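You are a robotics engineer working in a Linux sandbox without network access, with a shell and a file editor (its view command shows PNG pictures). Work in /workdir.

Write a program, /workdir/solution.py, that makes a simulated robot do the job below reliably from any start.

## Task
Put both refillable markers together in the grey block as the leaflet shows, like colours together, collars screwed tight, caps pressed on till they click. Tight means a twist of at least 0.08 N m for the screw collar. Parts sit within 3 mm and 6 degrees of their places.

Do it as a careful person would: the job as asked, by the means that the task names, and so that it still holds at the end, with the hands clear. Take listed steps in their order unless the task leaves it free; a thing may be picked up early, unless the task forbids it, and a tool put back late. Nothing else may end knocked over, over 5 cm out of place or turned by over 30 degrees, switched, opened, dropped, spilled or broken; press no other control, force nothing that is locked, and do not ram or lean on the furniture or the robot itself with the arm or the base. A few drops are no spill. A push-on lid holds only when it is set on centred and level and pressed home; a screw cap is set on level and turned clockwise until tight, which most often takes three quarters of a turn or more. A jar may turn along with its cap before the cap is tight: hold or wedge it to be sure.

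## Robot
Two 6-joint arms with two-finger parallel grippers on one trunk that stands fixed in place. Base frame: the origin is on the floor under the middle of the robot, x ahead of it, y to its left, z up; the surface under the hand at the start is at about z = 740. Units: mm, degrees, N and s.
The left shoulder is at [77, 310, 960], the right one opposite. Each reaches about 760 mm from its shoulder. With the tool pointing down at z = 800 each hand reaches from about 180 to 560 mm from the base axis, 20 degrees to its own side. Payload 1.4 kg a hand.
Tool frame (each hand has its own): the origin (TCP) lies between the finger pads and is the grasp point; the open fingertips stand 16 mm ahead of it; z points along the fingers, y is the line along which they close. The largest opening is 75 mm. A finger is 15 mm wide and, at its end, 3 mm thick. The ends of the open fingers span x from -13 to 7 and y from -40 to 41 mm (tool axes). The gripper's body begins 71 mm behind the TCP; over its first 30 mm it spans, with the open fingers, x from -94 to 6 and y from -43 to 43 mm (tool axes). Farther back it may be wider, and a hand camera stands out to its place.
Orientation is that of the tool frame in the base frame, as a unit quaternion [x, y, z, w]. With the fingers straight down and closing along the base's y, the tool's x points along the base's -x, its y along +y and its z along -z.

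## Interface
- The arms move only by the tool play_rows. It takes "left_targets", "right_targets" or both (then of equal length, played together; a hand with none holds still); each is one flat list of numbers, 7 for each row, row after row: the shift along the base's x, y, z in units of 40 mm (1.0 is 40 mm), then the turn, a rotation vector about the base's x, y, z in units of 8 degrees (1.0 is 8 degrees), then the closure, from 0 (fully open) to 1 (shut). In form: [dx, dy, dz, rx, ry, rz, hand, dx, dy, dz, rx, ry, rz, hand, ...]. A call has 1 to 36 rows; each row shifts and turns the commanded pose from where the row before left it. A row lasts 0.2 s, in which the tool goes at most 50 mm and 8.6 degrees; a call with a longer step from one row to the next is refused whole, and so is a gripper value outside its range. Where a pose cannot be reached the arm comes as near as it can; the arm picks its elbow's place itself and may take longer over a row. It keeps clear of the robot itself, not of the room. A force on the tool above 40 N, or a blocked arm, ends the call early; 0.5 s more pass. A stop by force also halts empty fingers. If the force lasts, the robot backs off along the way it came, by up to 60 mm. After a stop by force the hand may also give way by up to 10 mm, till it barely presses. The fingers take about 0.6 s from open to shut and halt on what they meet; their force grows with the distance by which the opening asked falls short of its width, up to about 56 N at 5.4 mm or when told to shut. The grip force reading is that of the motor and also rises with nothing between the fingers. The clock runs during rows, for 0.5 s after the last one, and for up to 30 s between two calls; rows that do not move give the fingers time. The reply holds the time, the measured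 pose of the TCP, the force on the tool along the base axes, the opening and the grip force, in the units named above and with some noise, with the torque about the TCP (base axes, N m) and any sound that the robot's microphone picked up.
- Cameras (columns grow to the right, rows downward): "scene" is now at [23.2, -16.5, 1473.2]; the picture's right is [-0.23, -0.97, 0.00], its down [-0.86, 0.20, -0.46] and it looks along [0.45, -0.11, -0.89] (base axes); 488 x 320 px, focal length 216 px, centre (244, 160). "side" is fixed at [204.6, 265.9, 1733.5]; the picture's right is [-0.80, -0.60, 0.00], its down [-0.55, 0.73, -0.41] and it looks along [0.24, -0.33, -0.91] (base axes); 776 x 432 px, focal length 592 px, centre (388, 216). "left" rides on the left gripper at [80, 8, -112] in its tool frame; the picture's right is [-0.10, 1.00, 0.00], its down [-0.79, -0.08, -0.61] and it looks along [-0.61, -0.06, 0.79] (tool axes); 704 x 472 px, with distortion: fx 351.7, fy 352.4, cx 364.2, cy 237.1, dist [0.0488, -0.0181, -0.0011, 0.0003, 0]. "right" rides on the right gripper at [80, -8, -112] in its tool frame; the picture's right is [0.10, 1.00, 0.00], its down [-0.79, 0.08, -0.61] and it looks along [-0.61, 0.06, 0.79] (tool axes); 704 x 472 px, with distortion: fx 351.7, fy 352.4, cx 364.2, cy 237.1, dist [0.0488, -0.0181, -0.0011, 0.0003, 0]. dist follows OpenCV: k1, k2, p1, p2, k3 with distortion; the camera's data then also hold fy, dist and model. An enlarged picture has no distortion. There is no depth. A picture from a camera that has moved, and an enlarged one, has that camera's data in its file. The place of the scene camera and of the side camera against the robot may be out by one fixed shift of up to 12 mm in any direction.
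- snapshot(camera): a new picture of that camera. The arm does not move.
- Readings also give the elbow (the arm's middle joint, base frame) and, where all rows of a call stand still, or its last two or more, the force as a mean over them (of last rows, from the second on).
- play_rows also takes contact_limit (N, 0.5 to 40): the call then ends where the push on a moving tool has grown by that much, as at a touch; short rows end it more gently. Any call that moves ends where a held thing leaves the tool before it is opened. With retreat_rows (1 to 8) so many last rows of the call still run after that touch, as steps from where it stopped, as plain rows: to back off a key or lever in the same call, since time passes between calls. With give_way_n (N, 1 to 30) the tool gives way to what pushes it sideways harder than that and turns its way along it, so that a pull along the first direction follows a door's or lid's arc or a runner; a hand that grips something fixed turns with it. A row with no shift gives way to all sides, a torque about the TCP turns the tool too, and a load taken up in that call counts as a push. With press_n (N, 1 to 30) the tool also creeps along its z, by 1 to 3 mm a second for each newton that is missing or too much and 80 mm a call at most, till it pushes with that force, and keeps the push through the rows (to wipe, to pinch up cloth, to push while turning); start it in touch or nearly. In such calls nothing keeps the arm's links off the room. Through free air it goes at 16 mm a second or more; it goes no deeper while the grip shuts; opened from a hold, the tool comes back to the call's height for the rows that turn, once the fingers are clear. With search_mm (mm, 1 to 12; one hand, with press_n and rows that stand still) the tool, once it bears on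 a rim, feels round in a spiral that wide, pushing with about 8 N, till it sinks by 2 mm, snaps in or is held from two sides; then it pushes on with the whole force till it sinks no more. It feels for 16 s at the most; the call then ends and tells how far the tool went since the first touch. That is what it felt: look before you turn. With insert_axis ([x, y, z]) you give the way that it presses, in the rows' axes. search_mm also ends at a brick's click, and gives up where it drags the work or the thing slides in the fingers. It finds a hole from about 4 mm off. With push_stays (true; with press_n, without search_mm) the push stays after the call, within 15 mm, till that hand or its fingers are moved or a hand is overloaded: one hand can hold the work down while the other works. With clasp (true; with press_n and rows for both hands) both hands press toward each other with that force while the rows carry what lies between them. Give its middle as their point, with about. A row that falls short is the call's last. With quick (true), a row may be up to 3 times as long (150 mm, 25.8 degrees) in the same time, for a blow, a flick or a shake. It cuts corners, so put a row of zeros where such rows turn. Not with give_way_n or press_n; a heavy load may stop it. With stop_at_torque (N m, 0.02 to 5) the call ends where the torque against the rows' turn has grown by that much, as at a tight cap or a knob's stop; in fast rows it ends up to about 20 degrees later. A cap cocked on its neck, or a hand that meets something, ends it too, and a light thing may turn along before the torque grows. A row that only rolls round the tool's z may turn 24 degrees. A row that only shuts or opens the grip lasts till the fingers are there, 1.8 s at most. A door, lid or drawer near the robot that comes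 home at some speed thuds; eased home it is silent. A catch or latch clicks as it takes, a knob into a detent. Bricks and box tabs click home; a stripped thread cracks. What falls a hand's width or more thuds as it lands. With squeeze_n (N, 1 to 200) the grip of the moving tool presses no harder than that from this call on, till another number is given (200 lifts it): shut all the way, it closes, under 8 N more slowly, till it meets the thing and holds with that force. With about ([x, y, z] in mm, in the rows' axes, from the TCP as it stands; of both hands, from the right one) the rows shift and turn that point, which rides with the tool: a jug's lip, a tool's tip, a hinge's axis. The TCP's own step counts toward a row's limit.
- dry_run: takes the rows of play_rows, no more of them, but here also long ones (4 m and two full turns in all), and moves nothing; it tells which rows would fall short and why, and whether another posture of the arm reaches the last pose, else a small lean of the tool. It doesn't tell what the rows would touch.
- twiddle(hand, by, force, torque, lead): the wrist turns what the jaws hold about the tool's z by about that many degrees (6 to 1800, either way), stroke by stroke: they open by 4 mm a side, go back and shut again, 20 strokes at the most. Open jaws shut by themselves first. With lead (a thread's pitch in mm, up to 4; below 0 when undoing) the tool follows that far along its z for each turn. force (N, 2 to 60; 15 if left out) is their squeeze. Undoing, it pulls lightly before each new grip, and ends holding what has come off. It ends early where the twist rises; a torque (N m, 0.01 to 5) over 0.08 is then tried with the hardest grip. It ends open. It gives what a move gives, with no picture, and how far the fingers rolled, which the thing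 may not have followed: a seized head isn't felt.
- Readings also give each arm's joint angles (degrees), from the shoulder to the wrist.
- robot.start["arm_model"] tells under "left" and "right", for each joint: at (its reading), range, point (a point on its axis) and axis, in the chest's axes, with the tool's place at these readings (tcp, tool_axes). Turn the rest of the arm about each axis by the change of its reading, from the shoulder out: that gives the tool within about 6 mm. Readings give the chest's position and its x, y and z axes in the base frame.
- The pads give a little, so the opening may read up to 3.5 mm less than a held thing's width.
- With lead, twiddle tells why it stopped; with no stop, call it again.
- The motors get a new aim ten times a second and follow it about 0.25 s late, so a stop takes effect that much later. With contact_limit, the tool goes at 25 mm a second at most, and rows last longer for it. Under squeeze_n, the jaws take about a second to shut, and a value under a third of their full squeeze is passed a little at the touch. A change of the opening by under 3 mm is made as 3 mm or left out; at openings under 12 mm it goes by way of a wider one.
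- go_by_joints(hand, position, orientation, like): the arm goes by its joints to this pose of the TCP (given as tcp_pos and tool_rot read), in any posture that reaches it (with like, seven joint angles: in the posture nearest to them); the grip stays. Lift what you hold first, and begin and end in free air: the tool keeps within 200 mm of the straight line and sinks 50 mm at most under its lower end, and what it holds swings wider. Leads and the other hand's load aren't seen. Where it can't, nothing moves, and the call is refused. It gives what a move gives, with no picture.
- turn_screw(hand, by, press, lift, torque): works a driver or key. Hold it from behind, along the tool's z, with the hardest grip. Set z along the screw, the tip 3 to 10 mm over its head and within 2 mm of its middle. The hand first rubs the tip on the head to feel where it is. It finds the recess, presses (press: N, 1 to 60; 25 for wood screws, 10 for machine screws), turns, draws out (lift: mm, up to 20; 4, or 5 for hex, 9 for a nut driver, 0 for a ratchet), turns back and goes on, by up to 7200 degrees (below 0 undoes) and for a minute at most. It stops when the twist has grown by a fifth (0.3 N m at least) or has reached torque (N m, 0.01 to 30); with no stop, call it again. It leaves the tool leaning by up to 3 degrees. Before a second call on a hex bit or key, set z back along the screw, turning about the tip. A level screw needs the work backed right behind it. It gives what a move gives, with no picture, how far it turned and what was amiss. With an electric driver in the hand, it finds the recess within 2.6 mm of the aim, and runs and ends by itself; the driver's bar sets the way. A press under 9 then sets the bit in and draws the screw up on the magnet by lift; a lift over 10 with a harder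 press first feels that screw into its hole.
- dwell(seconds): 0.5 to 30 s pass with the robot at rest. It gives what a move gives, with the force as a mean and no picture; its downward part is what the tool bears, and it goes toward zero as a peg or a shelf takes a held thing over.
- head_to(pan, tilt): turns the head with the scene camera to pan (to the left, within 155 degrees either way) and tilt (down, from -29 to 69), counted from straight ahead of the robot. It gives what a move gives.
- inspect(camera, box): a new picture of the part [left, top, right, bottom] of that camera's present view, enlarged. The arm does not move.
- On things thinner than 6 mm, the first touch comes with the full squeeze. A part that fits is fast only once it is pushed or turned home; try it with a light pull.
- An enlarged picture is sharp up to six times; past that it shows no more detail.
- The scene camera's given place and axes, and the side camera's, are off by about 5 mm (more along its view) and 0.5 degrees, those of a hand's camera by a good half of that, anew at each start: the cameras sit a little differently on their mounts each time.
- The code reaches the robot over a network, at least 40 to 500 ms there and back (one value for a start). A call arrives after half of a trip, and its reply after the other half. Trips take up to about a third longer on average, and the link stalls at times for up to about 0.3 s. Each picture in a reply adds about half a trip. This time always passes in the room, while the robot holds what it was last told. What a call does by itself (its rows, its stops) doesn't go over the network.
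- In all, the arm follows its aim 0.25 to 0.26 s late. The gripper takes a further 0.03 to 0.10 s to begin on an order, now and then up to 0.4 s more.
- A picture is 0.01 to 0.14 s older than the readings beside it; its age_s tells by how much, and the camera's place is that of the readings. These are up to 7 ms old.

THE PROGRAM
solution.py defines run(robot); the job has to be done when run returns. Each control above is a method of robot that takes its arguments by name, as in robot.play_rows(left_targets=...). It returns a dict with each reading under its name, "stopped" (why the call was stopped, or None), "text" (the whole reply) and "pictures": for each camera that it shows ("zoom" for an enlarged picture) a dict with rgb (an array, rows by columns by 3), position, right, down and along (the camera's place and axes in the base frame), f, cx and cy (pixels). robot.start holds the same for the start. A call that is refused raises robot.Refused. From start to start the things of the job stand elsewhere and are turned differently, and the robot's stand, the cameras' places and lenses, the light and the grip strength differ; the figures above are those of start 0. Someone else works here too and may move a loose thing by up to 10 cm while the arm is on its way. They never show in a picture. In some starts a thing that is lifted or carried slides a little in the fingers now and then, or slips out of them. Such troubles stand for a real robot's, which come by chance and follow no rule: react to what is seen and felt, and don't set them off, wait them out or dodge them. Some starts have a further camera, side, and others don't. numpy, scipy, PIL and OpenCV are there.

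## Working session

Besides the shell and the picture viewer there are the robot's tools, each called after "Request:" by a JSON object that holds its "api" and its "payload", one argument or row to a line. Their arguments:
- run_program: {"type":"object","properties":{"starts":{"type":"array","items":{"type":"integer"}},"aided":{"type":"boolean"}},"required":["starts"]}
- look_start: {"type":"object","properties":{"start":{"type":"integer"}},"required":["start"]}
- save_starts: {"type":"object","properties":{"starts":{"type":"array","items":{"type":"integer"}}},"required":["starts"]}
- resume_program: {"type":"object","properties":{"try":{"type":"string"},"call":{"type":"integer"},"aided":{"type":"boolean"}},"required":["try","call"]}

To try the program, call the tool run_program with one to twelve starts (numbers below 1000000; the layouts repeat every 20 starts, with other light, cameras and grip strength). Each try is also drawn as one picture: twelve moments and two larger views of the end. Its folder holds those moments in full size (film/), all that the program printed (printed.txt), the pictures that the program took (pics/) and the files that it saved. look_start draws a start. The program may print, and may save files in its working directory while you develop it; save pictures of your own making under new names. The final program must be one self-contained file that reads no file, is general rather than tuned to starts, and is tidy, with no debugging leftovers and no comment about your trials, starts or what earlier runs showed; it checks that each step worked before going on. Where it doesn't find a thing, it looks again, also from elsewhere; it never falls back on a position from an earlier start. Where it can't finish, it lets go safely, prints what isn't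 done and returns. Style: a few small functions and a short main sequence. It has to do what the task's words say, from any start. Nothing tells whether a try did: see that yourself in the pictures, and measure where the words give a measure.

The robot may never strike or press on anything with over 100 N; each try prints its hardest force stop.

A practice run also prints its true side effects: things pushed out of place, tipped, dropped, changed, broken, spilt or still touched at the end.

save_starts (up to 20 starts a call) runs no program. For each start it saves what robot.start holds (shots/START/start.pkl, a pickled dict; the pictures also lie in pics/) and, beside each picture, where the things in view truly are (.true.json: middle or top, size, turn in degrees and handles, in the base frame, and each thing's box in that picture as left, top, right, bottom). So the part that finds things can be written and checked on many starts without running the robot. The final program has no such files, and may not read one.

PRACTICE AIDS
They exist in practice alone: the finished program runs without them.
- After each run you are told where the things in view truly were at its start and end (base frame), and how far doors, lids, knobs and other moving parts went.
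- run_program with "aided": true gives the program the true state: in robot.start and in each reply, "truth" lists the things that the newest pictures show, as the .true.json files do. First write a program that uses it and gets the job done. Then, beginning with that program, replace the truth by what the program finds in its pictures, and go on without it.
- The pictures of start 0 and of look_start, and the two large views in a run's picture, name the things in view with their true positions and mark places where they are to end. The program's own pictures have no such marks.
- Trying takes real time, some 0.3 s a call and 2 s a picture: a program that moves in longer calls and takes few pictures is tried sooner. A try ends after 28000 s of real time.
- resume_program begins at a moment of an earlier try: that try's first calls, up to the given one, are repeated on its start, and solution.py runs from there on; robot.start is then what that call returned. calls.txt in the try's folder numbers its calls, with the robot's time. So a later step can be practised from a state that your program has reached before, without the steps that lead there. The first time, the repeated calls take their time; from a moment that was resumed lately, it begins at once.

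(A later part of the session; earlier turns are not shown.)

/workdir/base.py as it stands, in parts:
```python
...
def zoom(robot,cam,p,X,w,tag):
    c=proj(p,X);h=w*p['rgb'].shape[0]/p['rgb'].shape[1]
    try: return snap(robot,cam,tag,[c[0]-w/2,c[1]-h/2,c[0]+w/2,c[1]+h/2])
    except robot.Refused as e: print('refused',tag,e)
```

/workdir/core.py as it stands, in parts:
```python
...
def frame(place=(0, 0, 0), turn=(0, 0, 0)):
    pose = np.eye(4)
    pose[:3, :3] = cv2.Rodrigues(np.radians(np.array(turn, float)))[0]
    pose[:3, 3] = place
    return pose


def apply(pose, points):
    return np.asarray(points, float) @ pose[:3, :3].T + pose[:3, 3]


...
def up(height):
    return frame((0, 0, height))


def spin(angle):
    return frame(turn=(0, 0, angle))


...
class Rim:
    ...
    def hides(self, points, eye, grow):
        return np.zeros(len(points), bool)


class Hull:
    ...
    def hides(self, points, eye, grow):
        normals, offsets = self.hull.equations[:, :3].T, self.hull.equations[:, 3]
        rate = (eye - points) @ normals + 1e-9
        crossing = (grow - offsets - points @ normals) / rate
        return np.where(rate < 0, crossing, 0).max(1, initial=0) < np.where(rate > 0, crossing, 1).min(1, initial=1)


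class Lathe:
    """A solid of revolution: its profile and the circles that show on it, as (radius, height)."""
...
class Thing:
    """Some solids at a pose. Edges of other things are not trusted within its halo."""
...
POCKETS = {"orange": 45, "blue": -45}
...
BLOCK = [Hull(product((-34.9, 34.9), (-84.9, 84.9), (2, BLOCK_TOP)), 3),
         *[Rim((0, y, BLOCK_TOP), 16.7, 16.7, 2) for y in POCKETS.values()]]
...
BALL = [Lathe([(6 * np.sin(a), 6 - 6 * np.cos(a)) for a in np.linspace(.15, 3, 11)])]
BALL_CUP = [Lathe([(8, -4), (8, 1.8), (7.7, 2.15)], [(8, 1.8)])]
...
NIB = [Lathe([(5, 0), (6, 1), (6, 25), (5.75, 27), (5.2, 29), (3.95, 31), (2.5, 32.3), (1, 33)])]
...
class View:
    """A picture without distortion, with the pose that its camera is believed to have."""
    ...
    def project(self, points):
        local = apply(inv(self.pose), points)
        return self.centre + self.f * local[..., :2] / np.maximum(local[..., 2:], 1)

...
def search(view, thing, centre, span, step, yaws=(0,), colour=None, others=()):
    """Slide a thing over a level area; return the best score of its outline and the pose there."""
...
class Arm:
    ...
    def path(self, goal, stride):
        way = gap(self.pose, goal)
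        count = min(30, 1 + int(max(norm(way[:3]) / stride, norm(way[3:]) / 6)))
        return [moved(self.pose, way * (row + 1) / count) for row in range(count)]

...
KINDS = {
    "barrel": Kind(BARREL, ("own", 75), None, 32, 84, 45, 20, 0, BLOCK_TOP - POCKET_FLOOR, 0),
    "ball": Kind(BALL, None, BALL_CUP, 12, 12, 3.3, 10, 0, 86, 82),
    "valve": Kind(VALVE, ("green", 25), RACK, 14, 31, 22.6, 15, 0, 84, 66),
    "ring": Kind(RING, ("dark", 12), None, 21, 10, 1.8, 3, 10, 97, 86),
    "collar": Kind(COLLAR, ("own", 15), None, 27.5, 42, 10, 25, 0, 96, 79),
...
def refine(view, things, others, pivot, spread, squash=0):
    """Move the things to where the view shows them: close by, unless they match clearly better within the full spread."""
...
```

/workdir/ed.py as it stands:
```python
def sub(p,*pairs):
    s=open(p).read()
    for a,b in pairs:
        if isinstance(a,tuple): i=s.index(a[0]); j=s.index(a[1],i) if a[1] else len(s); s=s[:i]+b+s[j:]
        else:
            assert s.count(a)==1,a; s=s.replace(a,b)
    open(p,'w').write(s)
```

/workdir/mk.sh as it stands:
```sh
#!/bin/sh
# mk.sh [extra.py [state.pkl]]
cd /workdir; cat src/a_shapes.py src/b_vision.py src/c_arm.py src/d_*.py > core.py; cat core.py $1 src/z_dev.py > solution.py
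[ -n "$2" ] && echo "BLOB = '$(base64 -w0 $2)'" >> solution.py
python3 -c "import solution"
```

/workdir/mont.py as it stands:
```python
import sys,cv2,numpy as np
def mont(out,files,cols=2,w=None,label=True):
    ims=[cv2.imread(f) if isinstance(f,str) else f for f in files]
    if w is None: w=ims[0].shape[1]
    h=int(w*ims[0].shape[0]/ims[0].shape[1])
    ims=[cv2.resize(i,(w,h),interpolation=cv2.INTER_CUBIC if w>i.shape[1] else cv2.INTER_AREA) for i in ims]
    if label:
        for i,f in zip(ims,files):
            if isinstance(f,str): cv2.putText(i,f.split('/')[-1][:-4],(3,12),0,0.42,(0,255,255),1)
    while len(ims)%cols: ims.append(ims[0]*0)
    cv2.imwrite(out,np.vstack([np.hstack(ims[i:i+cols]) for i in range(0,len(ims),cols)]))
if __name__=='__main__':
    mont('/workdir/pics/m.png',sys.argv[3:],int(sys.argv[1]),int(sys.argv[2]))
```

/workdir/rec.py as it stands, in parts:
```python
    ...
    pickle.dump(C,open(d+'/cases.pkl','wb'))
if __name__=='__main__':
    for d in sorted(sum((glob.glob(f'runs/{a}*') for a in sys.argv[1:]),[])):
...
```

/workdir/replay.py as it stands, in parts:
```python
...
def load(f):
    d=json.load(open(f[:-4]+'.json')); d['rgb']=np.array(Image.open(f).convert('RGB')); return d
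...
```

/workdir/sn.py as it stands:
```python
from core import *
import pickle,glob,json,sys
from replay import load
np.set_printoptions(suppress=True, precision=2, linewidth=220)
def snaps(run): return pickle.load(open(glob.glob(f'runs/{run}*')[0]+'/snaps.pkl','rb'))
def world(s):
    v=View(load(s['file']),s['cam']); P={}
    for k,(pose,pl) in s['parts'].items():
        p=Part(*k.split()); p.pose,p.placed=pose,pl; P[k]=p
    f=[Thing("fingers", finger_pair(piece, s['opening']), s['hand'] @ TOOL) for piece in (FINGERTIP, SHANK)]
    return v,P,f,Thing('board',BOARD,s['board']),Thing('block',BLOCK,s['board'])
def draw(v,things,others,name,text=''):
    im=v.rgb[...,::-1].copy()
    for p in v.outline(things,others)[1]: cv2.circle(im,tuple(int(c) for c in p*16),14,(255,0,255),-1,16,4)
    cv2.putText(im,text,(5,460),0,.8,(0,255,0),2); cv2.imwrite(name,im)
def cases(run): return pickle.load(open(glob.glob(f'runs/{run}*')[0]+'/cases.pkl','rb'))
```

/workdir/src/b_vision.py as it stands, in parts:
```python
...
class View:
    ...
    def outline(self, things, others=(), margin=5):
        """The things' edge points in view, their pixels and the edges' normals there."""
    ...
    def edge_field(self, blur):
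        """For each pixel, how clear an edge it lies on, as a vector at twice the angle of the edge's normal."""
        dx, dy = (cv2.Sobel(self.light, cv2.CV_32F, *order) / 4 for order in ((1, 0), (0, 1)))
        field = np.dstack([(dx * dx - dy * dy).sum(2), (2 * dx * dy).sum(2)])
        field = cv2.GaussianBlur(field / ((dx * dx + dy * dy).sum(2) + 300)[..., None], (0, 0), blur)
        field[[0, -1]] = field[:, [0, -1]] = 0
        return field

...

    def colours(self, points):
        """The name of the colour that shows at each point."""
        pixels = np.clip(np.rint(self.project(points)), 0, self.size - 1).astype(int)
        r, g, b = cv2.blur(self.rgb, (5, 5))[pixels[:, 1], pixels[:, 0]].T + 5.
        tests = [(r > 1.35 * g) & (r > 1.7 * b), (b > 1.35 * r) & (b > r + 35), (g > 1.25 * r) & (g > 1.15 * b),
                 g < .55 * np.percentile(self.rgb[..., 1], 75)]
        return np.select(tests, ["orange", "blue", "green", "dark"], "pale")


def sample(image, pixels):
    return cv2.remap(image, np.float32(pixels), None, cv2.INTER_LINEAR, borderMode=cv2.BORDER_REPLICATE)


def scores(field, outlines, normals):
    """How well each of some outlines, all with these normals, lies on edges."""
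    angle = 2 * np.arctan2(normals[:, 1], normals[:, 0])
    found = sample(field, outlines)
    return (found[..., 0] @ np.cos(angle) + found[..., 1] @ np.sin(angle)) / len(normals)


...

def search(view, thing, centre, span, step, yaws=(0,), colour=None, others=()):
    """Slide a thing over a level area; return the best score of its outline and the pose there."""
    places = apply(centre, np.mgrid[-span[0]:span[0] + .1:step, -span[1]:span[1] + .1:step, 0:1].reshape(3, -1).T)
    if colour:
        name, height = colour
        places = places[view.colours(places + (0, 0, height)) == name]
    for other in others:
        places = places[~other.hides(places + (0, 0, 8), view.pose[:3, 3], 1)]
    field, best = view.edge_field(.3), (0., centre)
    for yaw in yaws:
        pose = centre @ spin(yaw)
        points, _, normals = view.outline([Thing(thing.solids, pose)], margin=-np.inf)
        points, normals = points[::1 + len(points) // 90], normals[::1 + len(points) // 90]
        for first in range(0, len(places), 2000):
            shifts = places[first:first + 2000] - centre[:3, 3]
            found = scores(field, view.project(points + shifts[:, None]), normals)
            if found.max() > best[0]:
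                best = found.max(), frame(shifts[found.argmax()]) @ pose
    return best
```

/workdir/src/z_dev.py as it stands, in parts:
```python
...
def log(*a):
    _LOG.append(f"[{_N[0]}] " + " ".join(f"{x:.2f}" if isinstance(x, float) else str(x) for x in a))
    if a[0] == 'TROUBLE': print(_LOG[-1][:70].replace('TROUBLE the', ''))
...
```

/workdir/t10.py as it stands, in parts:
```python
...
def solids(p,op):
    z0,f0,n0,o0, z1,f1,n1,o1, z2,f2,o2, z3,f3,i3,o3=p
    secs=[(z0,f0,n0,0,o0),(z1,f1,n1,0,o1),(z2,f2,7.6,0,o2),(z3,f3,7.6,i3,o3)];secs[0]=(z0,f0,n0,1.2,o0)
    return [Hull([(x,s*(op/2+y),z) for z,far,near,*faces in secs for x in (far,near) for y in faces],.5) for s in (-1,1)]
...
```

```bash
cd /workdir && cat > hd.py <<'EOF'
"""head-view data set: (run, call, side, View, board, truths)"""
from sn import *
import os
def data(pat):
    for d in sorted(glob.glob(f'runs/{pat}*')):
        sts=sorted(glob.glob(d+'/state*.pkl'))
        if not sts: continue
        st=pickle.load(open(sts[0],'rb'))
        if 'head' not in st: continue
        R=pickle.load(open(d+'/rows.pkl','rb'))
        T=[r for r in R if r[1]=='truth' and r[2].get('camera')=='scene' and 'box' in r[2]]
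        fs=[f for f in sorted(glob.glob(d+'/pics/*zoom.png'),key=lambda f:int(os.path.basename(f).split('_')[0])) if json.load(open(f[:-4]+'.json'))['position'][2]>1300]
        for i,f in enumerate(fs):
            if i==0: continue
            v=View(load(f),st['head']['pose']); B=st['board']
            side=1 if abs(v.project(apply(B,(0,170,0)))[0]-v.size[0]/2)<abs(v.project(apply(B,(0,-170,0)))[0]-v.size[0]/2) else -1
            yield d,i,f,side,v,B,(T[i][3] if len(T)==len(fs) else None)
EOF
cat > t33.py <<'EOF'
from hd import *
def chrome(v):
    g=np.log(np.float32(v.rgb[...,0])+20)
    return cv2.cornerMinEigenVal(g,7,3)**.5
out=[]
for pat in ('024','025','027'):
  for d,i,f,side,v,B,T in data(pat):
    if pat!='027' and i>2 or i>6: continue
    balls=[np.array(t['middle'])-(540,0,750) for t in T if 'ball' in t['name']] if T else [np.array((-70,230*side,10))]
    c=chrome(v)
    for b in balls:
        if b[1]*side<0: continue
        p=np.rint(v.project(apply(B,b))).astype(int); rgb=cv2.blur(v.rgb,(5,5))[p[1],p[0]]+5.
        P=np.rint(v.project(apply(B,np.mgrid[-110:110:3,0:260:3,0:1].reshape(3,-1).T*(1,side,1)))).astype(int); P=np.clip(P,0,v.size-1)
        w=np.median(v.rgb[P[:,1],P[:,0]],0)+5.
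        sc=search(v,Thing(BALL),B@frame(b-(0,0,6)),(3,3),1)[0]
        out.append((c[p[1],p[0]],(c[P[:,1],P[:,0]]>c[p[1],p[0]]).mean()*100,rgb[2]/rgb[0],w[2]/w[0],rgb[2]/rgb[0]/(w[2]/w[0]),sc))
o=np.array(out);np.set_printoptions(precision=3);print(len(o));print(np.percentile(o,[0,5,25,50,75,95,100],axis=0))
print(T[0])
EOF
python3 t33.py
```

```text
Traceback (most recent call last):
  File "/workdir/t33.py", line 9, in <module>
    balls=[np.array(t['middle'])-(540,0,750) for t in T if 'ball' in t['name']] if T else [np.array((-70,230*side,10))]
                    ~^^^^^^^^^^
KeyError: 'middle'
```

```bash
cd /workdir && python3 - <<'EOF'
import pickle
R=pickle.load(open('runs/027_start115/rows.pkl','rb'))
T=[r for r in R if r[1]=='truth']
for t in T[-2][3][:3]: print(t)
EOF
```

```text
{'name': 'marker barrel', 'centre': [539.0, 147.0, 766.0], 'size': [32.0, 32.0, 84.0], 'yaw': 51.0, 'tilt': 90, 'foot_top_z': [750.0, 782.0]}
{'name': 'mixing ball', 'centre': [527.0, 91.0, 756.0], 'size': [12.0, 12.0, 12.0], 'yaw': 144.0, 'tilt': 174, 'foot_top_z': [749.0, 763.0]}
{'name': 'paint valve', 'centre': [540.0, -44.0, 769.0], 'size': [21.0, 21.0, 31.0], 'yaw': 142.0, 'tilt': 80, 'foot_top_z': [752.0, 786.0]}
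```

```bash
cd /workdir && sed -i "s/'middle'/'centre'/" t33.py && python3 t33.py
```

```text
60
[[0.176 0.    0.799 0.664 1.065 0.267]
 [0.207 0.016 0.831 0.704 1.12  0.284]
 [0.234 0.062 0.904 0.739 1.182 0.583]
 [0.28  0.171 0.931 0.756 1.228 0.622]
 [0.372 0.28  0.955 0.785 1.254 0.678]
 [0.655 0.563 0.982 0.837 1.275 0.776]
 [0.703 1.18  1.056 0.883 1.29  0.794]]
{'name': 'marker barrel', 'centre': [584.0, 126.0, 792.0], 'size': [32.0, 32.0, 84.0], 'yaw': -128.0, 'tilt': 0, 'foot_top_z': [750.0, 834.0]}/workdir/t33.py:4: RuntimeWarning: invalid value encountered in sqrt
  return cv2.cornerMinEigenVal(g,7,3)**.5
```

```bash
cd /workdir && cat > t34.py <<'EOF'
from sn import *
from mont import mont
fs=[]
for run in ('025_start109','025_start121','025_start122','025_start123','025_start124','025_start125'):
    o=[]
    for c in cases(run):
        if c['by']=='reach_for' and 'ball' in c['things'][0].name:
            v=View(load(c['file']),c['cam']); t=Thing(BALL,c['things'][0].pose)
            q=refine(v,[t],c['others']+[Thing(BALL_CUP,t.pose,.7)],c['pivot'],c['spread'])
            d=(t.pose@up(6)-c['res']@up(6))[:3,3]; e=(c['res']-c['cam'])[:3,3]
            o.append(f"{c['q']:.2f}/{q:.2f}:{d@e/norm(e):.1f}")
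            if len(o) in(1,3): draw(v,[t],c['others'],f'pics/b{len(fs)}.png'); fs.append(f'pics/b{len(fs)}.png')
    print(run[-3:],*o)
mont('pics/m.png',fs[:8],4,380)
EOF
python3 t34.py
```

```text
109 0.89/0.87:0.8 0.85/0.65:0.9 0.81/0.84:0.1 0.84/0.70:-0.2 0.84/0.82:-0.1 0.83/0.81:0.2
121 0.89/0.81:2.1 0.82/0.73:-0.3 0.82/0.79:-0.2 0.87/0.76:-0.1 0.77/0.81:1.6 0.77/0.73:-0.1
122 0.90/0.95:2.1 0.80/0.92:2.5 0.78/0.93:2.4 0.78/0.79:0.1 0.80/0.85:0.3
123 0.84/0.77:0.1 0.85/0.68:0.3 0.85/0.66:0.1 0.92/0.67:-0.0 0.83/0.78:0.3 0.85/0.75:0.1
124 0.85/0.65:0.1 0.79/0.63:2.4 0.82/0.63:0.8 0.83/0.51:0.2 0.88/0.70:0.1 0.82/0.78:0.1 0.88/0.81:-0.2 0.86/0.83:1.7
125 0.89/0.87:-0.0 0.83/0.86:0.6 0.84/0.87:-0.2 0.85/0.78:0.1 0.79/0.79:0.1
```

View /workdir/pics/m.png

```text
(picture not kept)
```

```bash
cd /workdir && ls -la src && mkdir -p bak && cp src/[a-d]_*.py bak/ && ls runs | tail -8
```

```text
total 108
drwxr-xr-x 2 agent agent  4096 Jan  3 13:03 .
drwxr-xr-x 7 agent agent  4096 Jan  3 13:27 ..
-rw-r--r-- 1 agent agent  8140 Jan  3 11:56 a_shapes.py
-rw-r--r-- 1 agent agent  9081 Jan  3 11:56 b_vision.py
-rw-r--r-- 1 agent agent  7698 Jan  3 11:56 c_arm.py
-rw-r--r-- 1 agent agent 17534 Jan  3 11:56 d_task.py
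-rw-r--r-- 1 agent agent 11970 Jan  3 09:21 old_task.py
-rw-r--r-- 1 agent agent 15289 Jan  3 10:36 old_task2.txt
-rw-r--r-- 1 agent agent  1666 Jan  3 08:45 x1.py
-rw-r--r-- 1 agent agent  1895 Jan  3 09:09 x2.py
-rw-r--r-- 1 agent agent   891 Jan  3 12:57 x3.py
-rw-r--r-- 1 agent agent  1582 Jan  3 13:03 x4.py
-rw-r--r-- 1 agent agent  4321 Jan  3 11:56 z_dev.py
025_start126
026_start116
026_start121
026_start124
027_start115
027_start118
027_start121
027_start125
```

```bash
cd /workdir && python3 - <<'EOF'
from ed import sub
sub('src/b_vision.py',
(("    def colours(self, points):","def sample("),'''    def shows(self, colour, points):
        """Whether this colour shows at each point."""
        x, y = np.clip(np.rint(self.project(points)), 0, self.size - 1).astype(int).T
        r, g, b = cv2.blur(self.rgb, (5, 5))[y, x].T + 5.
        glints = cv2.cornerMinEigenVal(np.log(np.float32(self.rgb[..., 0]) + 20), 7)[y, x] > .017
        dark, grey = g < .55 * np.percentile(self.rgb[::4, ::4, 1], 75), (b > .75 * r) & (b < 1.2 * r)
        return {"orange": (r > 1.35 * g) & (r > 1.7 * b), "blue": (b > 1.35 * r) & (b > r + 35), "black": dark,
                "green": (g > 1.25 * r) & (g > 1.15 * b), "white": grey & ~dark, "chrome": grey & glints}[colour]


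'''),
(("def search(",None),'''def search(view, thing, area, span, step, postures, probe=None, others=()):
    """Slide a thing in each posture over a level area; return the best score of its outline and the pose there.

    probe is a colour and a height at which the thing shows it; that spot must not be hidden by the others.
    """
    grid = np.mgrid[-span[0]:span[0] + .1:step, -span[1]:span[1] + .1:step, 0:1].reshape(3, -1).T @ area[:3, :3].T
    field, best = view.edge_field(.3), (0., area)
    for pose in area @ np.array(postures):
        shifts = grid
        if probe:
            spot = apply(pose, (0, 0, probe[1]))
            shifts = shifts[view.shows(probe[0], spot + shifts)]
            for other in others:
                shifts = shifts[~other.hides(spot + shifts, view.pose[:3, 3], 1)]
        points, _, normals = view.outline([Thing(thing.solids, pose)], margin=-np.inf)
        points, normals = points[::1 + len(points) // 90], normals[::1 + len(points) // 90]
        for first in range(0, len(shifts), 2000):
            found = scores(field, view.project(points + shifts[first:first + 2000, None]), normals)
            if found.max() > best[0]:
                best = found.max(), frame(shifts[first + found.argmax()]) @ pose
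    return best
'''))
EOF
./mk.sh; cat > t35.py <<'EOF'
from hd import *
import collections,time
PR={'barrel':('own',75),'ball':('chrome',6),'valve':('green',25),'ring':('black',11),'collar':('own',15),'nib':('white',22),'cap':('own',32)}
HOME={'barrel':(70,135,0),'ball':(-70,230,4),'valve':(-70,130,0),'ring':(-5,205,0),'collar':(-3,135,0),'nib':(-70,180,0),'cap':(70,210,0)}
def post(n,ly):
    k=KINDS[n]
    if ly: return [spin(y)@frame((-k.height/2,0,k.solids[-1].r.max()),(0,90,0)) for y in range(0,360,10)]
    return [spin(y) for y in (range(-40,50,10) if n=='barrel' else [0])]
def go(v,B,side,n,area,span,others,ly,col=None):
    pr=(PR[n][0].replace('own',col or ('orange' if side>0 else 'blue')),PR[n][1])
    return search(v,Thing(KINDS[n].solids),area,span,1.5,post(n,ly),pr,others)
if __name__=='__main__':
  S=collections.defaultdict(list)
  if sys.argv[1]=='a':
    for pat in ('021','024','025'):
      for d,i,f,side,v,B,T in data(pat):
        if i>2: continue
        al={(n,s):Thing(KINDS[n].solids,B@frame(np.multiply(p,(1,s,1)))) for n,p in HOME.items() for s in (1,-1)}
        for n in HOME:
            oth=[Thing(BLOCK,B)]+[t for k,t in al.items() if k!=(n,side)]
            s,p=go(v,B,side,n,B@frame((0,170*side,0)),(130,170),oth,0); e=norm((p-al[n,side].pose)[:2,3])
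            S[n,'true'].append(s)
            if e>6: print('wrong',d[-3:],side,n,round(s,2),(inv(B)@p)[:2,3])
            for ly in (0,1)[:2-(n=='ball')]:
                s,p=go(v,B,side,n,B@frame((0,170*side,0)),(130,170),oth+[al[n,side]],ly); S[n,'false',ly].append(s)
  else:
    done=set()
    for d,i,f,side,v,B,T in data('027'):
        for t in T:
            n=t['name'].split()[-1]
            if n not in HOME: continue
            c=np.array(t['centre'])-(540,0,750)
            if c[1]*side<0 or norm(abs(c[:2])-np.abs(HOME[n][:2]))<5 and t.get('tilt',0)<20 or (d,n,*c) in done: continue
            done.add((d,n,*c)); ly=int(t.get('tilt',0)>45 and n!='ball')
            r=[max(go(v,B,side,n,B@frame((*c[:2],0)),(30,30),[],l,col)[0] for col in POCKETS) for l in (0,1)]
            S[n,'dropped',ly].append(f'{r[ly]:.2f}/{r[1-ly]:.2f}')
  for k in sorted(S): print(k,*(S[k] if k[1]=='dropped' else np.percentile(S[k],[0,10,50,90,100]).round(2)))
EOF
export OMP_NUM_THREADS=1 OPENBLAS_NUM_THREADS=1; time (python3 t35.py a > ta.txt & python3 t35.py b > tb.txt; wait); cat ta.txt tb.txt
```

```text
Still running in the background as job /tmp/bash_jobs.1000/0ac2f240e793 (pid 6970).
```

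```bash
cd /workdir && kill -- -$(cat /tmp/bash_jobs.1000/0ac2f240e793/pid); cat tb.txt; python3 - <<'EOF'
from ed import sub
sub('src/b_vision.py',
(("def search(",None),'''def search(view, thing, area, span, step, postures, probe=None, others=()):
    """Slide a thing in each posture over a level area; return the best score of its outline and the pose there.

    probe is a colour and a height at which the thing shows it; that spot must not be hidden by the others.
    """
    colour, height = probe or (None, 0)
    field, best = view.edge_field(.3), (0., area)
    grid = np.mgrid[-span[0]:span[0] + .1:step, -span[1]:span[1] + .1:step, 0:1].reshape(3, -1).T
    spots = apply(area @ up(apply(postures[0], (0, 0, height))[2]), grid)
    if colour:
        busy = sample(cv2.blur(norm(field, axis=2), (41, 41)), view.project(spots).reshape(-1, len(set(grid[:, 1])), 2)).ravel()
        spots = spots[view.shows(colour, spots) & (busy > .03)]
    for other in others:
        spots = spots[~other.hides(spots, view.pose[:3, 3], 1)]
    for pose in area @ np.array(postures):
        shifts = spots - apply(pose, (0, 0, height))
        points, _, normals = view.outline([Thing(thing.solids, pose)], margin=-np.inf)
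        points, normals = points[::1 + len(points) // 90], normals[::1 + len(points) // 90]
        for first in range(0, len(shifts), 2000):
            found = scores(field, view.project(points + shifts[first:first + 2000, None]), normals)
            if found.max() > best[0]:
                best = found.max(), frame(shifts[first + found.argmax()]) @ pose
    return best
'''))
EOF
./mk.sh; sed -i "s/for pat in ('021','024','025'):/for pat in sys.argv[2:]:/" t35.py; export OMP_NUM_THREADS=1 OPENBLAS_NUM_THREADS=1; time (timeout 500 python3 t35.py a 024 > ta.txt & timeout 500 python3 t35.py a 025 > tc.txt; wait); paste ta.txt tc.txt
```

```text
('ball', 'dropped', 0) 0.28/0.41 0.46/0.58 0.28/0.51 0.57/0.61 0.25/0.37 0.29/0.34 0.00/0.15 0.72/0.76 0.43/0.46
('barrel', 'dropped', 0) 0.64/0.51 0.65/0.41 0.59/0.23 0.67/0.40
('barrel', 'dropped', 1) 0.69/0.16 0.61/0.13 0.38/0.29 0.54/0.11
('cap', 'dropped', 0) 0.81/0.70 0.86/0.76
('cap', 'dropped', 1) 0.78/0.25 0.76/0.24
('collar', 'dropped', 0) 0.78/0.72 0.77/0.54
('collar', 'dropped', 1) 0.67/0.22 0.68/0.28 0.73/0.17 0.68/0.32 0.69/0.31 0.76/0.21 0.00/0.00 0.57/0.22
('nib', 'dropped', 0) 0.54/0.49 0.58/0.52 0.52/0.48
('nib', 'dropped', 1) 0.74/0.32 0.57/0.15
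('ring', 'dropped', 0) 0.96/0.95 0.98/0.95 0.94/0.93 0.96/0.93 0.49/0.53
('ring', 'dropped', 1) 0.59/0.40
('valve', 'dropped', 0) 0.55/0.35
('valve', 'dropped', 1) 0.39/0.25 0.30/0.24 0.40/0.21 0.39/0.37
('ball', 'false', 0) 0.0 0.01 0.1 0.24 0.27	wrong 126 1 nib 0.51 [-80.5 226.5]
('ball', 'true') 0.53 0.58 0.64 0.72 0.76	('ball', 'false', 0) 0.0 0.06 0.13 0.25 0.28
('barrel', 'false', 0) 0.37 0.39 0.4 0.44 0.46	('ball', 'true') 0.53 0.56 0.64 0.77 0.79
('barrel', 'false', 1) 0.22 0.22 0.25 0.34 0.41	('barrel', 'false', 0) 0.33 0.37 0.41 0.44 0.45
('barrel', 'true') 0.57 0.58 0.6 0.64 0.67	('barrel', 'false', 1) 0.22 0.23 0.25 0.32 0.35
('cap', 'false', 0) 0.27 0.29 0.3 0.36 0.4	('barrel', 'true') 0.55 0.57 0.61 0.63 0.64
('cap', 'false', 1) 0.31 0.34 0.38 0.41 0.48	('cap', 'false', 0) 0.26 0.27 0.31 0.35 0.5
('cap', 'true') 0.77 0.79 0.82 0.88 0.9	('cap', 'false', 1) 0.33 0.34 0.38 0.42 0.53
('collar', 'false', 0) 0.17 0.18 0.23 0.27 0.28	('cap', 'true') 0.76 0.78 0.82 0.87 0.91
('collar', 'false', 1) 0.38 0.39 0.44 0.52 0.54	('collar', 'false', 0) 0.17 0.18 0.23 0.25 0.29
('collar', 'true') 0.75 0.78 0.8 0.84 0.84	('collar', 'false', 1) 0.36 0.39 0.43 0.51 0.53
('nib', 'false', 0) 0.3 0.31 0.37 0.43 0.49	('collar', 'true') 0.78 0.78 0.79 0.83 0.83
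('nib', 'false', 1) 0.38 0.44 0.47 0.51 0.53	('nib', 'false', 0) 0.32 0.33 0.36 0.44 0.51
('nib', 'true') 0.48 0.54 0.59 0.66 0.7	('nib', 'false', 1) 0.42 0.44 0.48 0.52 0.54
('ring', 'false', 0) 0.11 0.14 0.28 0.4 0.42	('nib', 'true') 0.5 0.52 0.61 0.66 0.67
('ring', 'false', 1) 0.66 0.76 0.84 0.89 0.94	('ring', 'false', 0) 0.13 0.16 0.24 0.42 0.51
('ring', 'true') 0.94 0.94 0.96 0.97 0.98	('ring', 'false', 1) 0.76 0.8 0.86 0.9 0.91
('valve', 'false', 0) 0.17 0.17 0.22 0.31 0.31	('ring', 'true') 0.91 0.94 0.96 0.97 0.97
('valve', 'false', 1) 0.0 0.0 0.0 0.0 0.0	('valve', 'false', 0) 0.17 0.18 0.22 0.28 0.31
('valve', 'true') 0.56 0.57 0.62 0.67 0.68	('valve', 'false', 1) 0.0 0.0 0.0 0.0 0.0
	('valve', 'true') 0.56 0.57 0.63 0.68 0.7bash: kill: (-6970) - No such process

real	1m37.468s
user	2m25.071s
sys	0m30.441s
```

```bash
cd /workdir && python3 - <<'EOF'
from ed import sub
sub('src/b_vision.py',
(("    def shows(self, colour, points):","def sample("),'''    def mask(self, colour):
        """The pixels that show this colour; all of them for None."""
        r, g, b = cv2.split(cv2.blur(self.rgb, (5, 5)) + 5.)
        glints = cv2.cornerMinEigenVal(np.log(np.float32(self.rgb[..., 0]) + 20), 7) > .017
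        dark, grey = g < .55 * np.percentile(g, 75), (b > .75 * r) & (b < 1.2 * r)
        return {"orange": (r > 1.35 * g) & (r > 1.7 * b), "blue": (b > 1.35 * r) & (b > r + 35), "black": dark, None: g > 0,
                "green": (g > 1.25 * r) & (g > 1.15 * b), "white": grey & ~dark & ~glints, "chrome": grey & glints}[colour]


'''),
(("def search(",None),'''def search(view, solids, area, span, step, postures, colour=None, heights=(0,), others=()):
    """Slide a shape in each posture over a level area; return the best score of its outline and the pose there.

    Its axis has to show the colour at these heights, and the others must not hide the last of them.
    """
    field, best = view.edge_field(.3), (0., area)
    mask = view.mask(colour) & (cv2.blur(norm(field, axis=2), (41, 41)) > .03)
    grid = np.mgrid[-span[0]:span[0] + .1:step, -span[1]:span[1] + .1:step, 0:1].reshape(3, -1).T @ area[:3, :3].T
    for pose in area @ np.array(postures):
        shifts = grid
        for spot in apply(pose, np.outer(heights, (0, 0, 1))):
            x, y = np.clip(np.rint(view.project(spot + shifts)), 0, view.size - 1).astype(int).T
            shifts = shifts[mask[y, x]]
        for other in others:
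            shifts = shifts[~other.hides(spot + shifts, view.pose[:3, 3], 1)]
        points, _, normals = view.outline([Thing(solids, pose)], margin=-np.inf)
        points, normals = points[::1 + len(points) // 90], normals[::1 + len(points) // 90]
        for first in range(0, len(shifts), 2000):
            found = scores(field, view.project(points + shifts[first:first + 2000, None]), normals)
            if found.max() > best[0]:
                best = found.max(), frame(shifts[first + found.argmax()]) @ pose
    return best
'''))
sub('t35.py',(("PR={","HOME="),"PR={'barrel':('own',(8,75)),'ball':('chrome',(4,6,8)),'valve':('green',(15,25)),'ring':('black',(2,11)),'collar':('own',(8,20,35)),'nib':('white',(13,20,27)),'cap':('own',(10,30,50))}\n"),
("return search(v,Thing(KINDS[n].solids),area,span,1.5,post(n,ly),pr,others)","return search(v,KINDS[n].solids,area,span,1.5,post(n,ly),*pr,others)"),
("[:2-(n=='ball')]","[:2-(n in('ball','ring'))]"),
("if c[1]*side<0 or","if c[1]*side<-10 or c[2]<-50 or"))
EOF
./mk.sh; export OMP_NUM_THREADS=1 OPENBLAS_NUM_THREADS=1; time (timeout 500 python3 t35.py a 021 024 025 > ta.txt & timeout 500 python3 t35.py b > tb.txt; wait); cat ta.txt tb.txt
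```

```text
wrong 121 1 barrel 0.42 [ 57.5 205.5]
('ball', 'false', 0) 0.0 0.0 0.05 0.19 0.31
('ball', 'true') 0.51 0.55 0.61 0.72 0.79
('barrel', 'false', 0) 0.33 0.38 0.41 0.44 0.46
('barrel', 'false', 1) 0.17 0.22 0.24 0.36 0.39
('barrel', 'true') 0.42 0.45 0.51 0.57 0.6
('cap', 'false', 0) 0.22 0.26 0.3 0.34 0.48
('cap', 'false', 1) 0.24 0.25 0.31 0.36 0.52
('cap', 'true') 0.76 0.78 0.81 0.87 0.91
('collar', 'false', 0) 0.17 0.19 0.22 0.26 0.32
('collar', 'false', 1) 0.31 0.33 0.37 0.41 0.5
('collar', 'true') 0.74 0.78 0.79 0.83 0.84
('nib', 'false', 0) 0.29 0.3 0.39 0.45 0.48
('nib', 'false', 1) 0.33 0.38 0.46 0.51 0.54
('nib', 'true') 0.48 0.54 0.59 0.66 0.72
('ring', 'false', 0) 0.0 0.01 0.22 0.39 0.51
('ring', 'true') 0.91 0.94 0.95 0.97 0.98
('valve', 'false', 0) 0.16 0.17 0.21 0.26 0.28
('valve', 'false', 1) 0.0 0.0 0.0 0.0 0.0
('valve', 'true') 0.56 0.57 0.61 0.68 0.7
('ball', 'dropped', 0) 0.28/0.41 0.46/0.51 0.26/0.39 0.57/0.61 0.24/0.30 0.29/0.34 0.00/0.00 0.72/0.76 0.43/0.46
('barrel', 'dropped', 0) 0.42/0.50 0.49/0.41 0.36/0.23 0.50/0.40
('barrel', 'dropped', 1) 0.69/0.00 0.61/0.10 0.38/0.29 0.54/0.00
('cap', 'dropped', 0) 0.81/0.70 0.86/0.76
('cap', 'dropped', 1) 0.78/0.09 0.76/0.12
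('collar', 'dropped', 0) 0.78/0.72 0.77/0.54
('collar', 'dropped', 1) 0.67/0.21 0.68/0.18 0.73/0.14 0.68/0.17 0.69/0.31 0.76/0.18 0.57/0.16
('nib', 'dropped', 0) 0.54/0.49 0.57/0.52 0.52/0.48
('nib', 'dropped', 1) 0.74/0.32 0.57/0.15
('ring', 'dropped', 0) 0.96/0.95 0.98/0.95 0.94/0.93 0.96/0.93 0.49/0.53
('ring', 'dropped', 1) 0.59/0.40
('valve', 'dropped', 0) 0.55/0.35
('valve', 'dropped', 1) 0.39/0.25 0.30/0.24 0.40/0.21 0.39/0.37
real	7m6.122s
user	6m41.994s
sys	0m41.360s
```

```bash
cd /workdir && sed -i "s/'barrel':('own',(8,75))/'barrel':('own',(75,))/" t35.py && cat > t36.py <<'EOF'
from t35 import *
from mont import mont
ims=[]
for pat in ('024','025'):
  for d,i,f,side,v,B,T in data(pat):
    if i>2: continue
    n='nib'; al={(n,s):Thing(KINDS[n].solids,B@frame(np.multiply(p,(1,s,1)))) for n,p in HOME.items() for s in (1,-1)}
    oth=[Thing(BLOCK,B)]+[t for k,t in al.items() if k!=(n,side)]
    for o in (oth,oth+[al[n,side]]):
        s,p=go(v,B,side,n,B@frame((0,170*side,0)),(130,170),o,0)
        c=v.project(apply(p,(0,0,16))); im=cv2.resize(cv2.getRectSubPix(v.rgb[...,::-1].copy(),(50,50),tuple(map(float,c))),(100,100),interpolation=cv2.INTER_CUBIC)
        for q in v.outline([Thing(NIB,p)])[1][::3]: cv2.circle(im,tuple(int(a) for a in (q-c)*2+50),0,(255,0,255))
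        cv2.putText(im,f'{s:.2f}',(2,12),0,.4,(0,0,255),1); ims.append(im)
mont('pics/m.png',ims[:72],12,100)
EOF
python3 t36.py
```

```text
(no output)
```

View /workdir/pics/m.png

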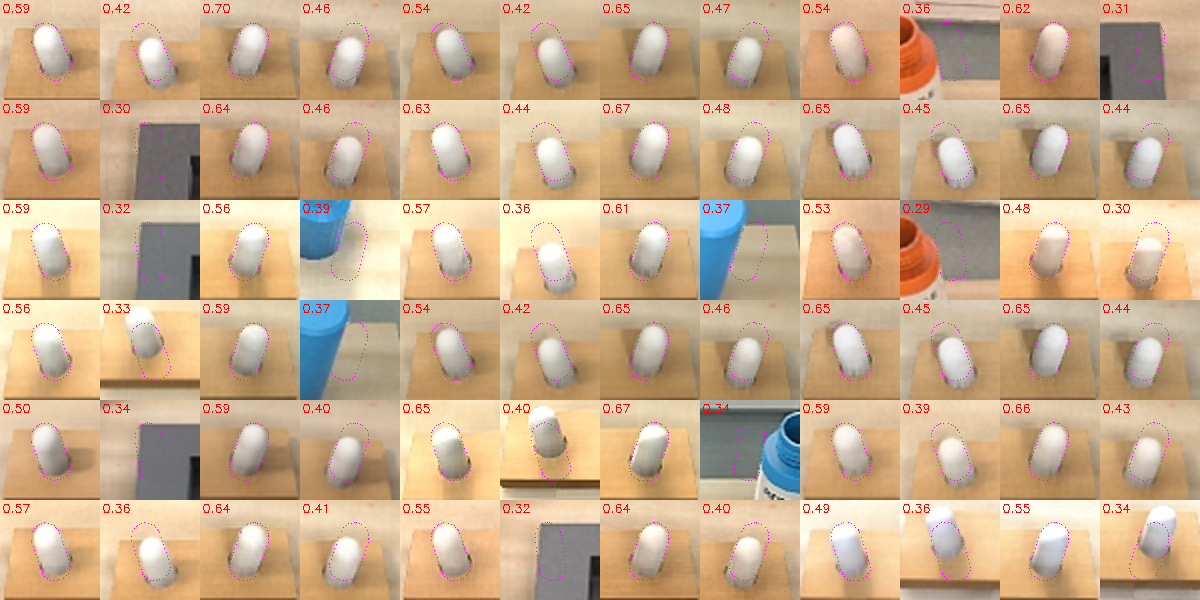

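```bash
cd /workdir && sed -i 's/(b > .75 \* r) & (b < 1.2 \* r)/(b > .73 * r) \& (b < 1.35 * r)/' src/b_vision.py && ./mk.sh && cat > t37.py <<'EOF'
from t35 import *
from mont import mont
def sph(r,z): return [Lathe([(r*np.sin(a),z-r*np.cos(a)) for a in np.linspace(.15,3,11)])]
M=[sph(r,6) for r in (6,5,4.5,4)]
done=set();ims=[]
def crop(v,p,s):
    c=v.project(apply(p,(0,0,6))); im=cv2.resize(cv2.getRectSubPix(v.rgb[...,::-1].copy(),(33,33),tuple(map(float,c))),(99,99),interpolation=cv2.INTER_CUBIC); cv2.putText(im,f'{s:.2f}',(2,12),0,.4,(0,0,255),1); ims.append(im)
for d,i,f,side,v,B,T in data('027'):
    if i>6: continue
    for t in T:
        c=np.array(t['centre'])-(540,0,750)
        if 'ball' not in t['name'] or c[1]*side<0 or (d,*c) in done or (i<3 and side<0): continue
        done.add((d,*c)); r=[search(v,m,B@frame((*c[:2],0)),(20,20),1.5,[spin(0)],'chrome',(4,6,8)) for m in M]
        print(c,[round(float(x[0]),2) for x in r]); crop(v,r[0][1],r[0][0])
F=[];G=[]
for d,i,f,side,v,B,T in data('024'):
    if i>2: continue
    al=[Thing(KINDS[n].solids,B@frame(np.multiply(p,(1,s,1)))) for n,p in HOME.items() for s in (1,-1)]
    r=[search(v,m,B@frame((0,170*side,0)),(130,170),1.5,[spin(0)],'chrome',(4,6,8),al) for m in M]; F.append([x[0] for x in r]); crop(v,r[0][1],r[0][0])
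    G.append(go(v,B,side,'ring',B@frame((0,170*side,0)),(130,170),al,0)[0])
print(np.percentile(F,[50,90,100],axis=0),np.percentile(G,[50,90,100]))
mont('pics/m.png',ims,11,99)
EOF
python3 t37.py
```

```text
[-70. 230.  10.] [0.58, 0.56, 0.52, 0.6]
[-13.  91.   6.] [0.27, 0.22, 0.32, 0.28]
[ -70. -230.   10.] [0.62, 0.69, 0.52, 0.54]
[  -9. -219.    6.] [0.45, 0.64, 0.58, 0.48]
[-70. 230.  10.] [0.64, 0.67, 0.6, 0.61]
[ 16. 158.   6.] [0.28, 0.34, 0.44, 0.29]
[ -70. -230.   10.] [0.67, 0.69, 0.6, 0.52]
[ -20. -103.    6.] [0.6, 0.44, 0.4, 0.37]
[-70. 230.  10.] [0.58, 0.51, 0.55, 0.57]
[-34. 135.   6.] [0.23, 0.34, 0.42, 0.44]
[ -70. -230.   10.] [0.59, 0.56, 0.55, 0.52]
[ 122. -114.   -4.] [0.33, 0.48, 0.53, 0.5]
[-70. 230.  10.] [0.75, 0.67, 0.6, 0.55]
[ -70. -230.   10.] [0.71, 0.65, 0.59, 0.46]
[ -59. -206.    6.] [0.46, 0.41, 0.46, 0.45]
[[0.18 0.16 0.16 0.21]
 [0.27 0.2  0.2  0.24]
 [0.28 0.3  0.29 0.26]] [0.34 0.38 0.42]
```

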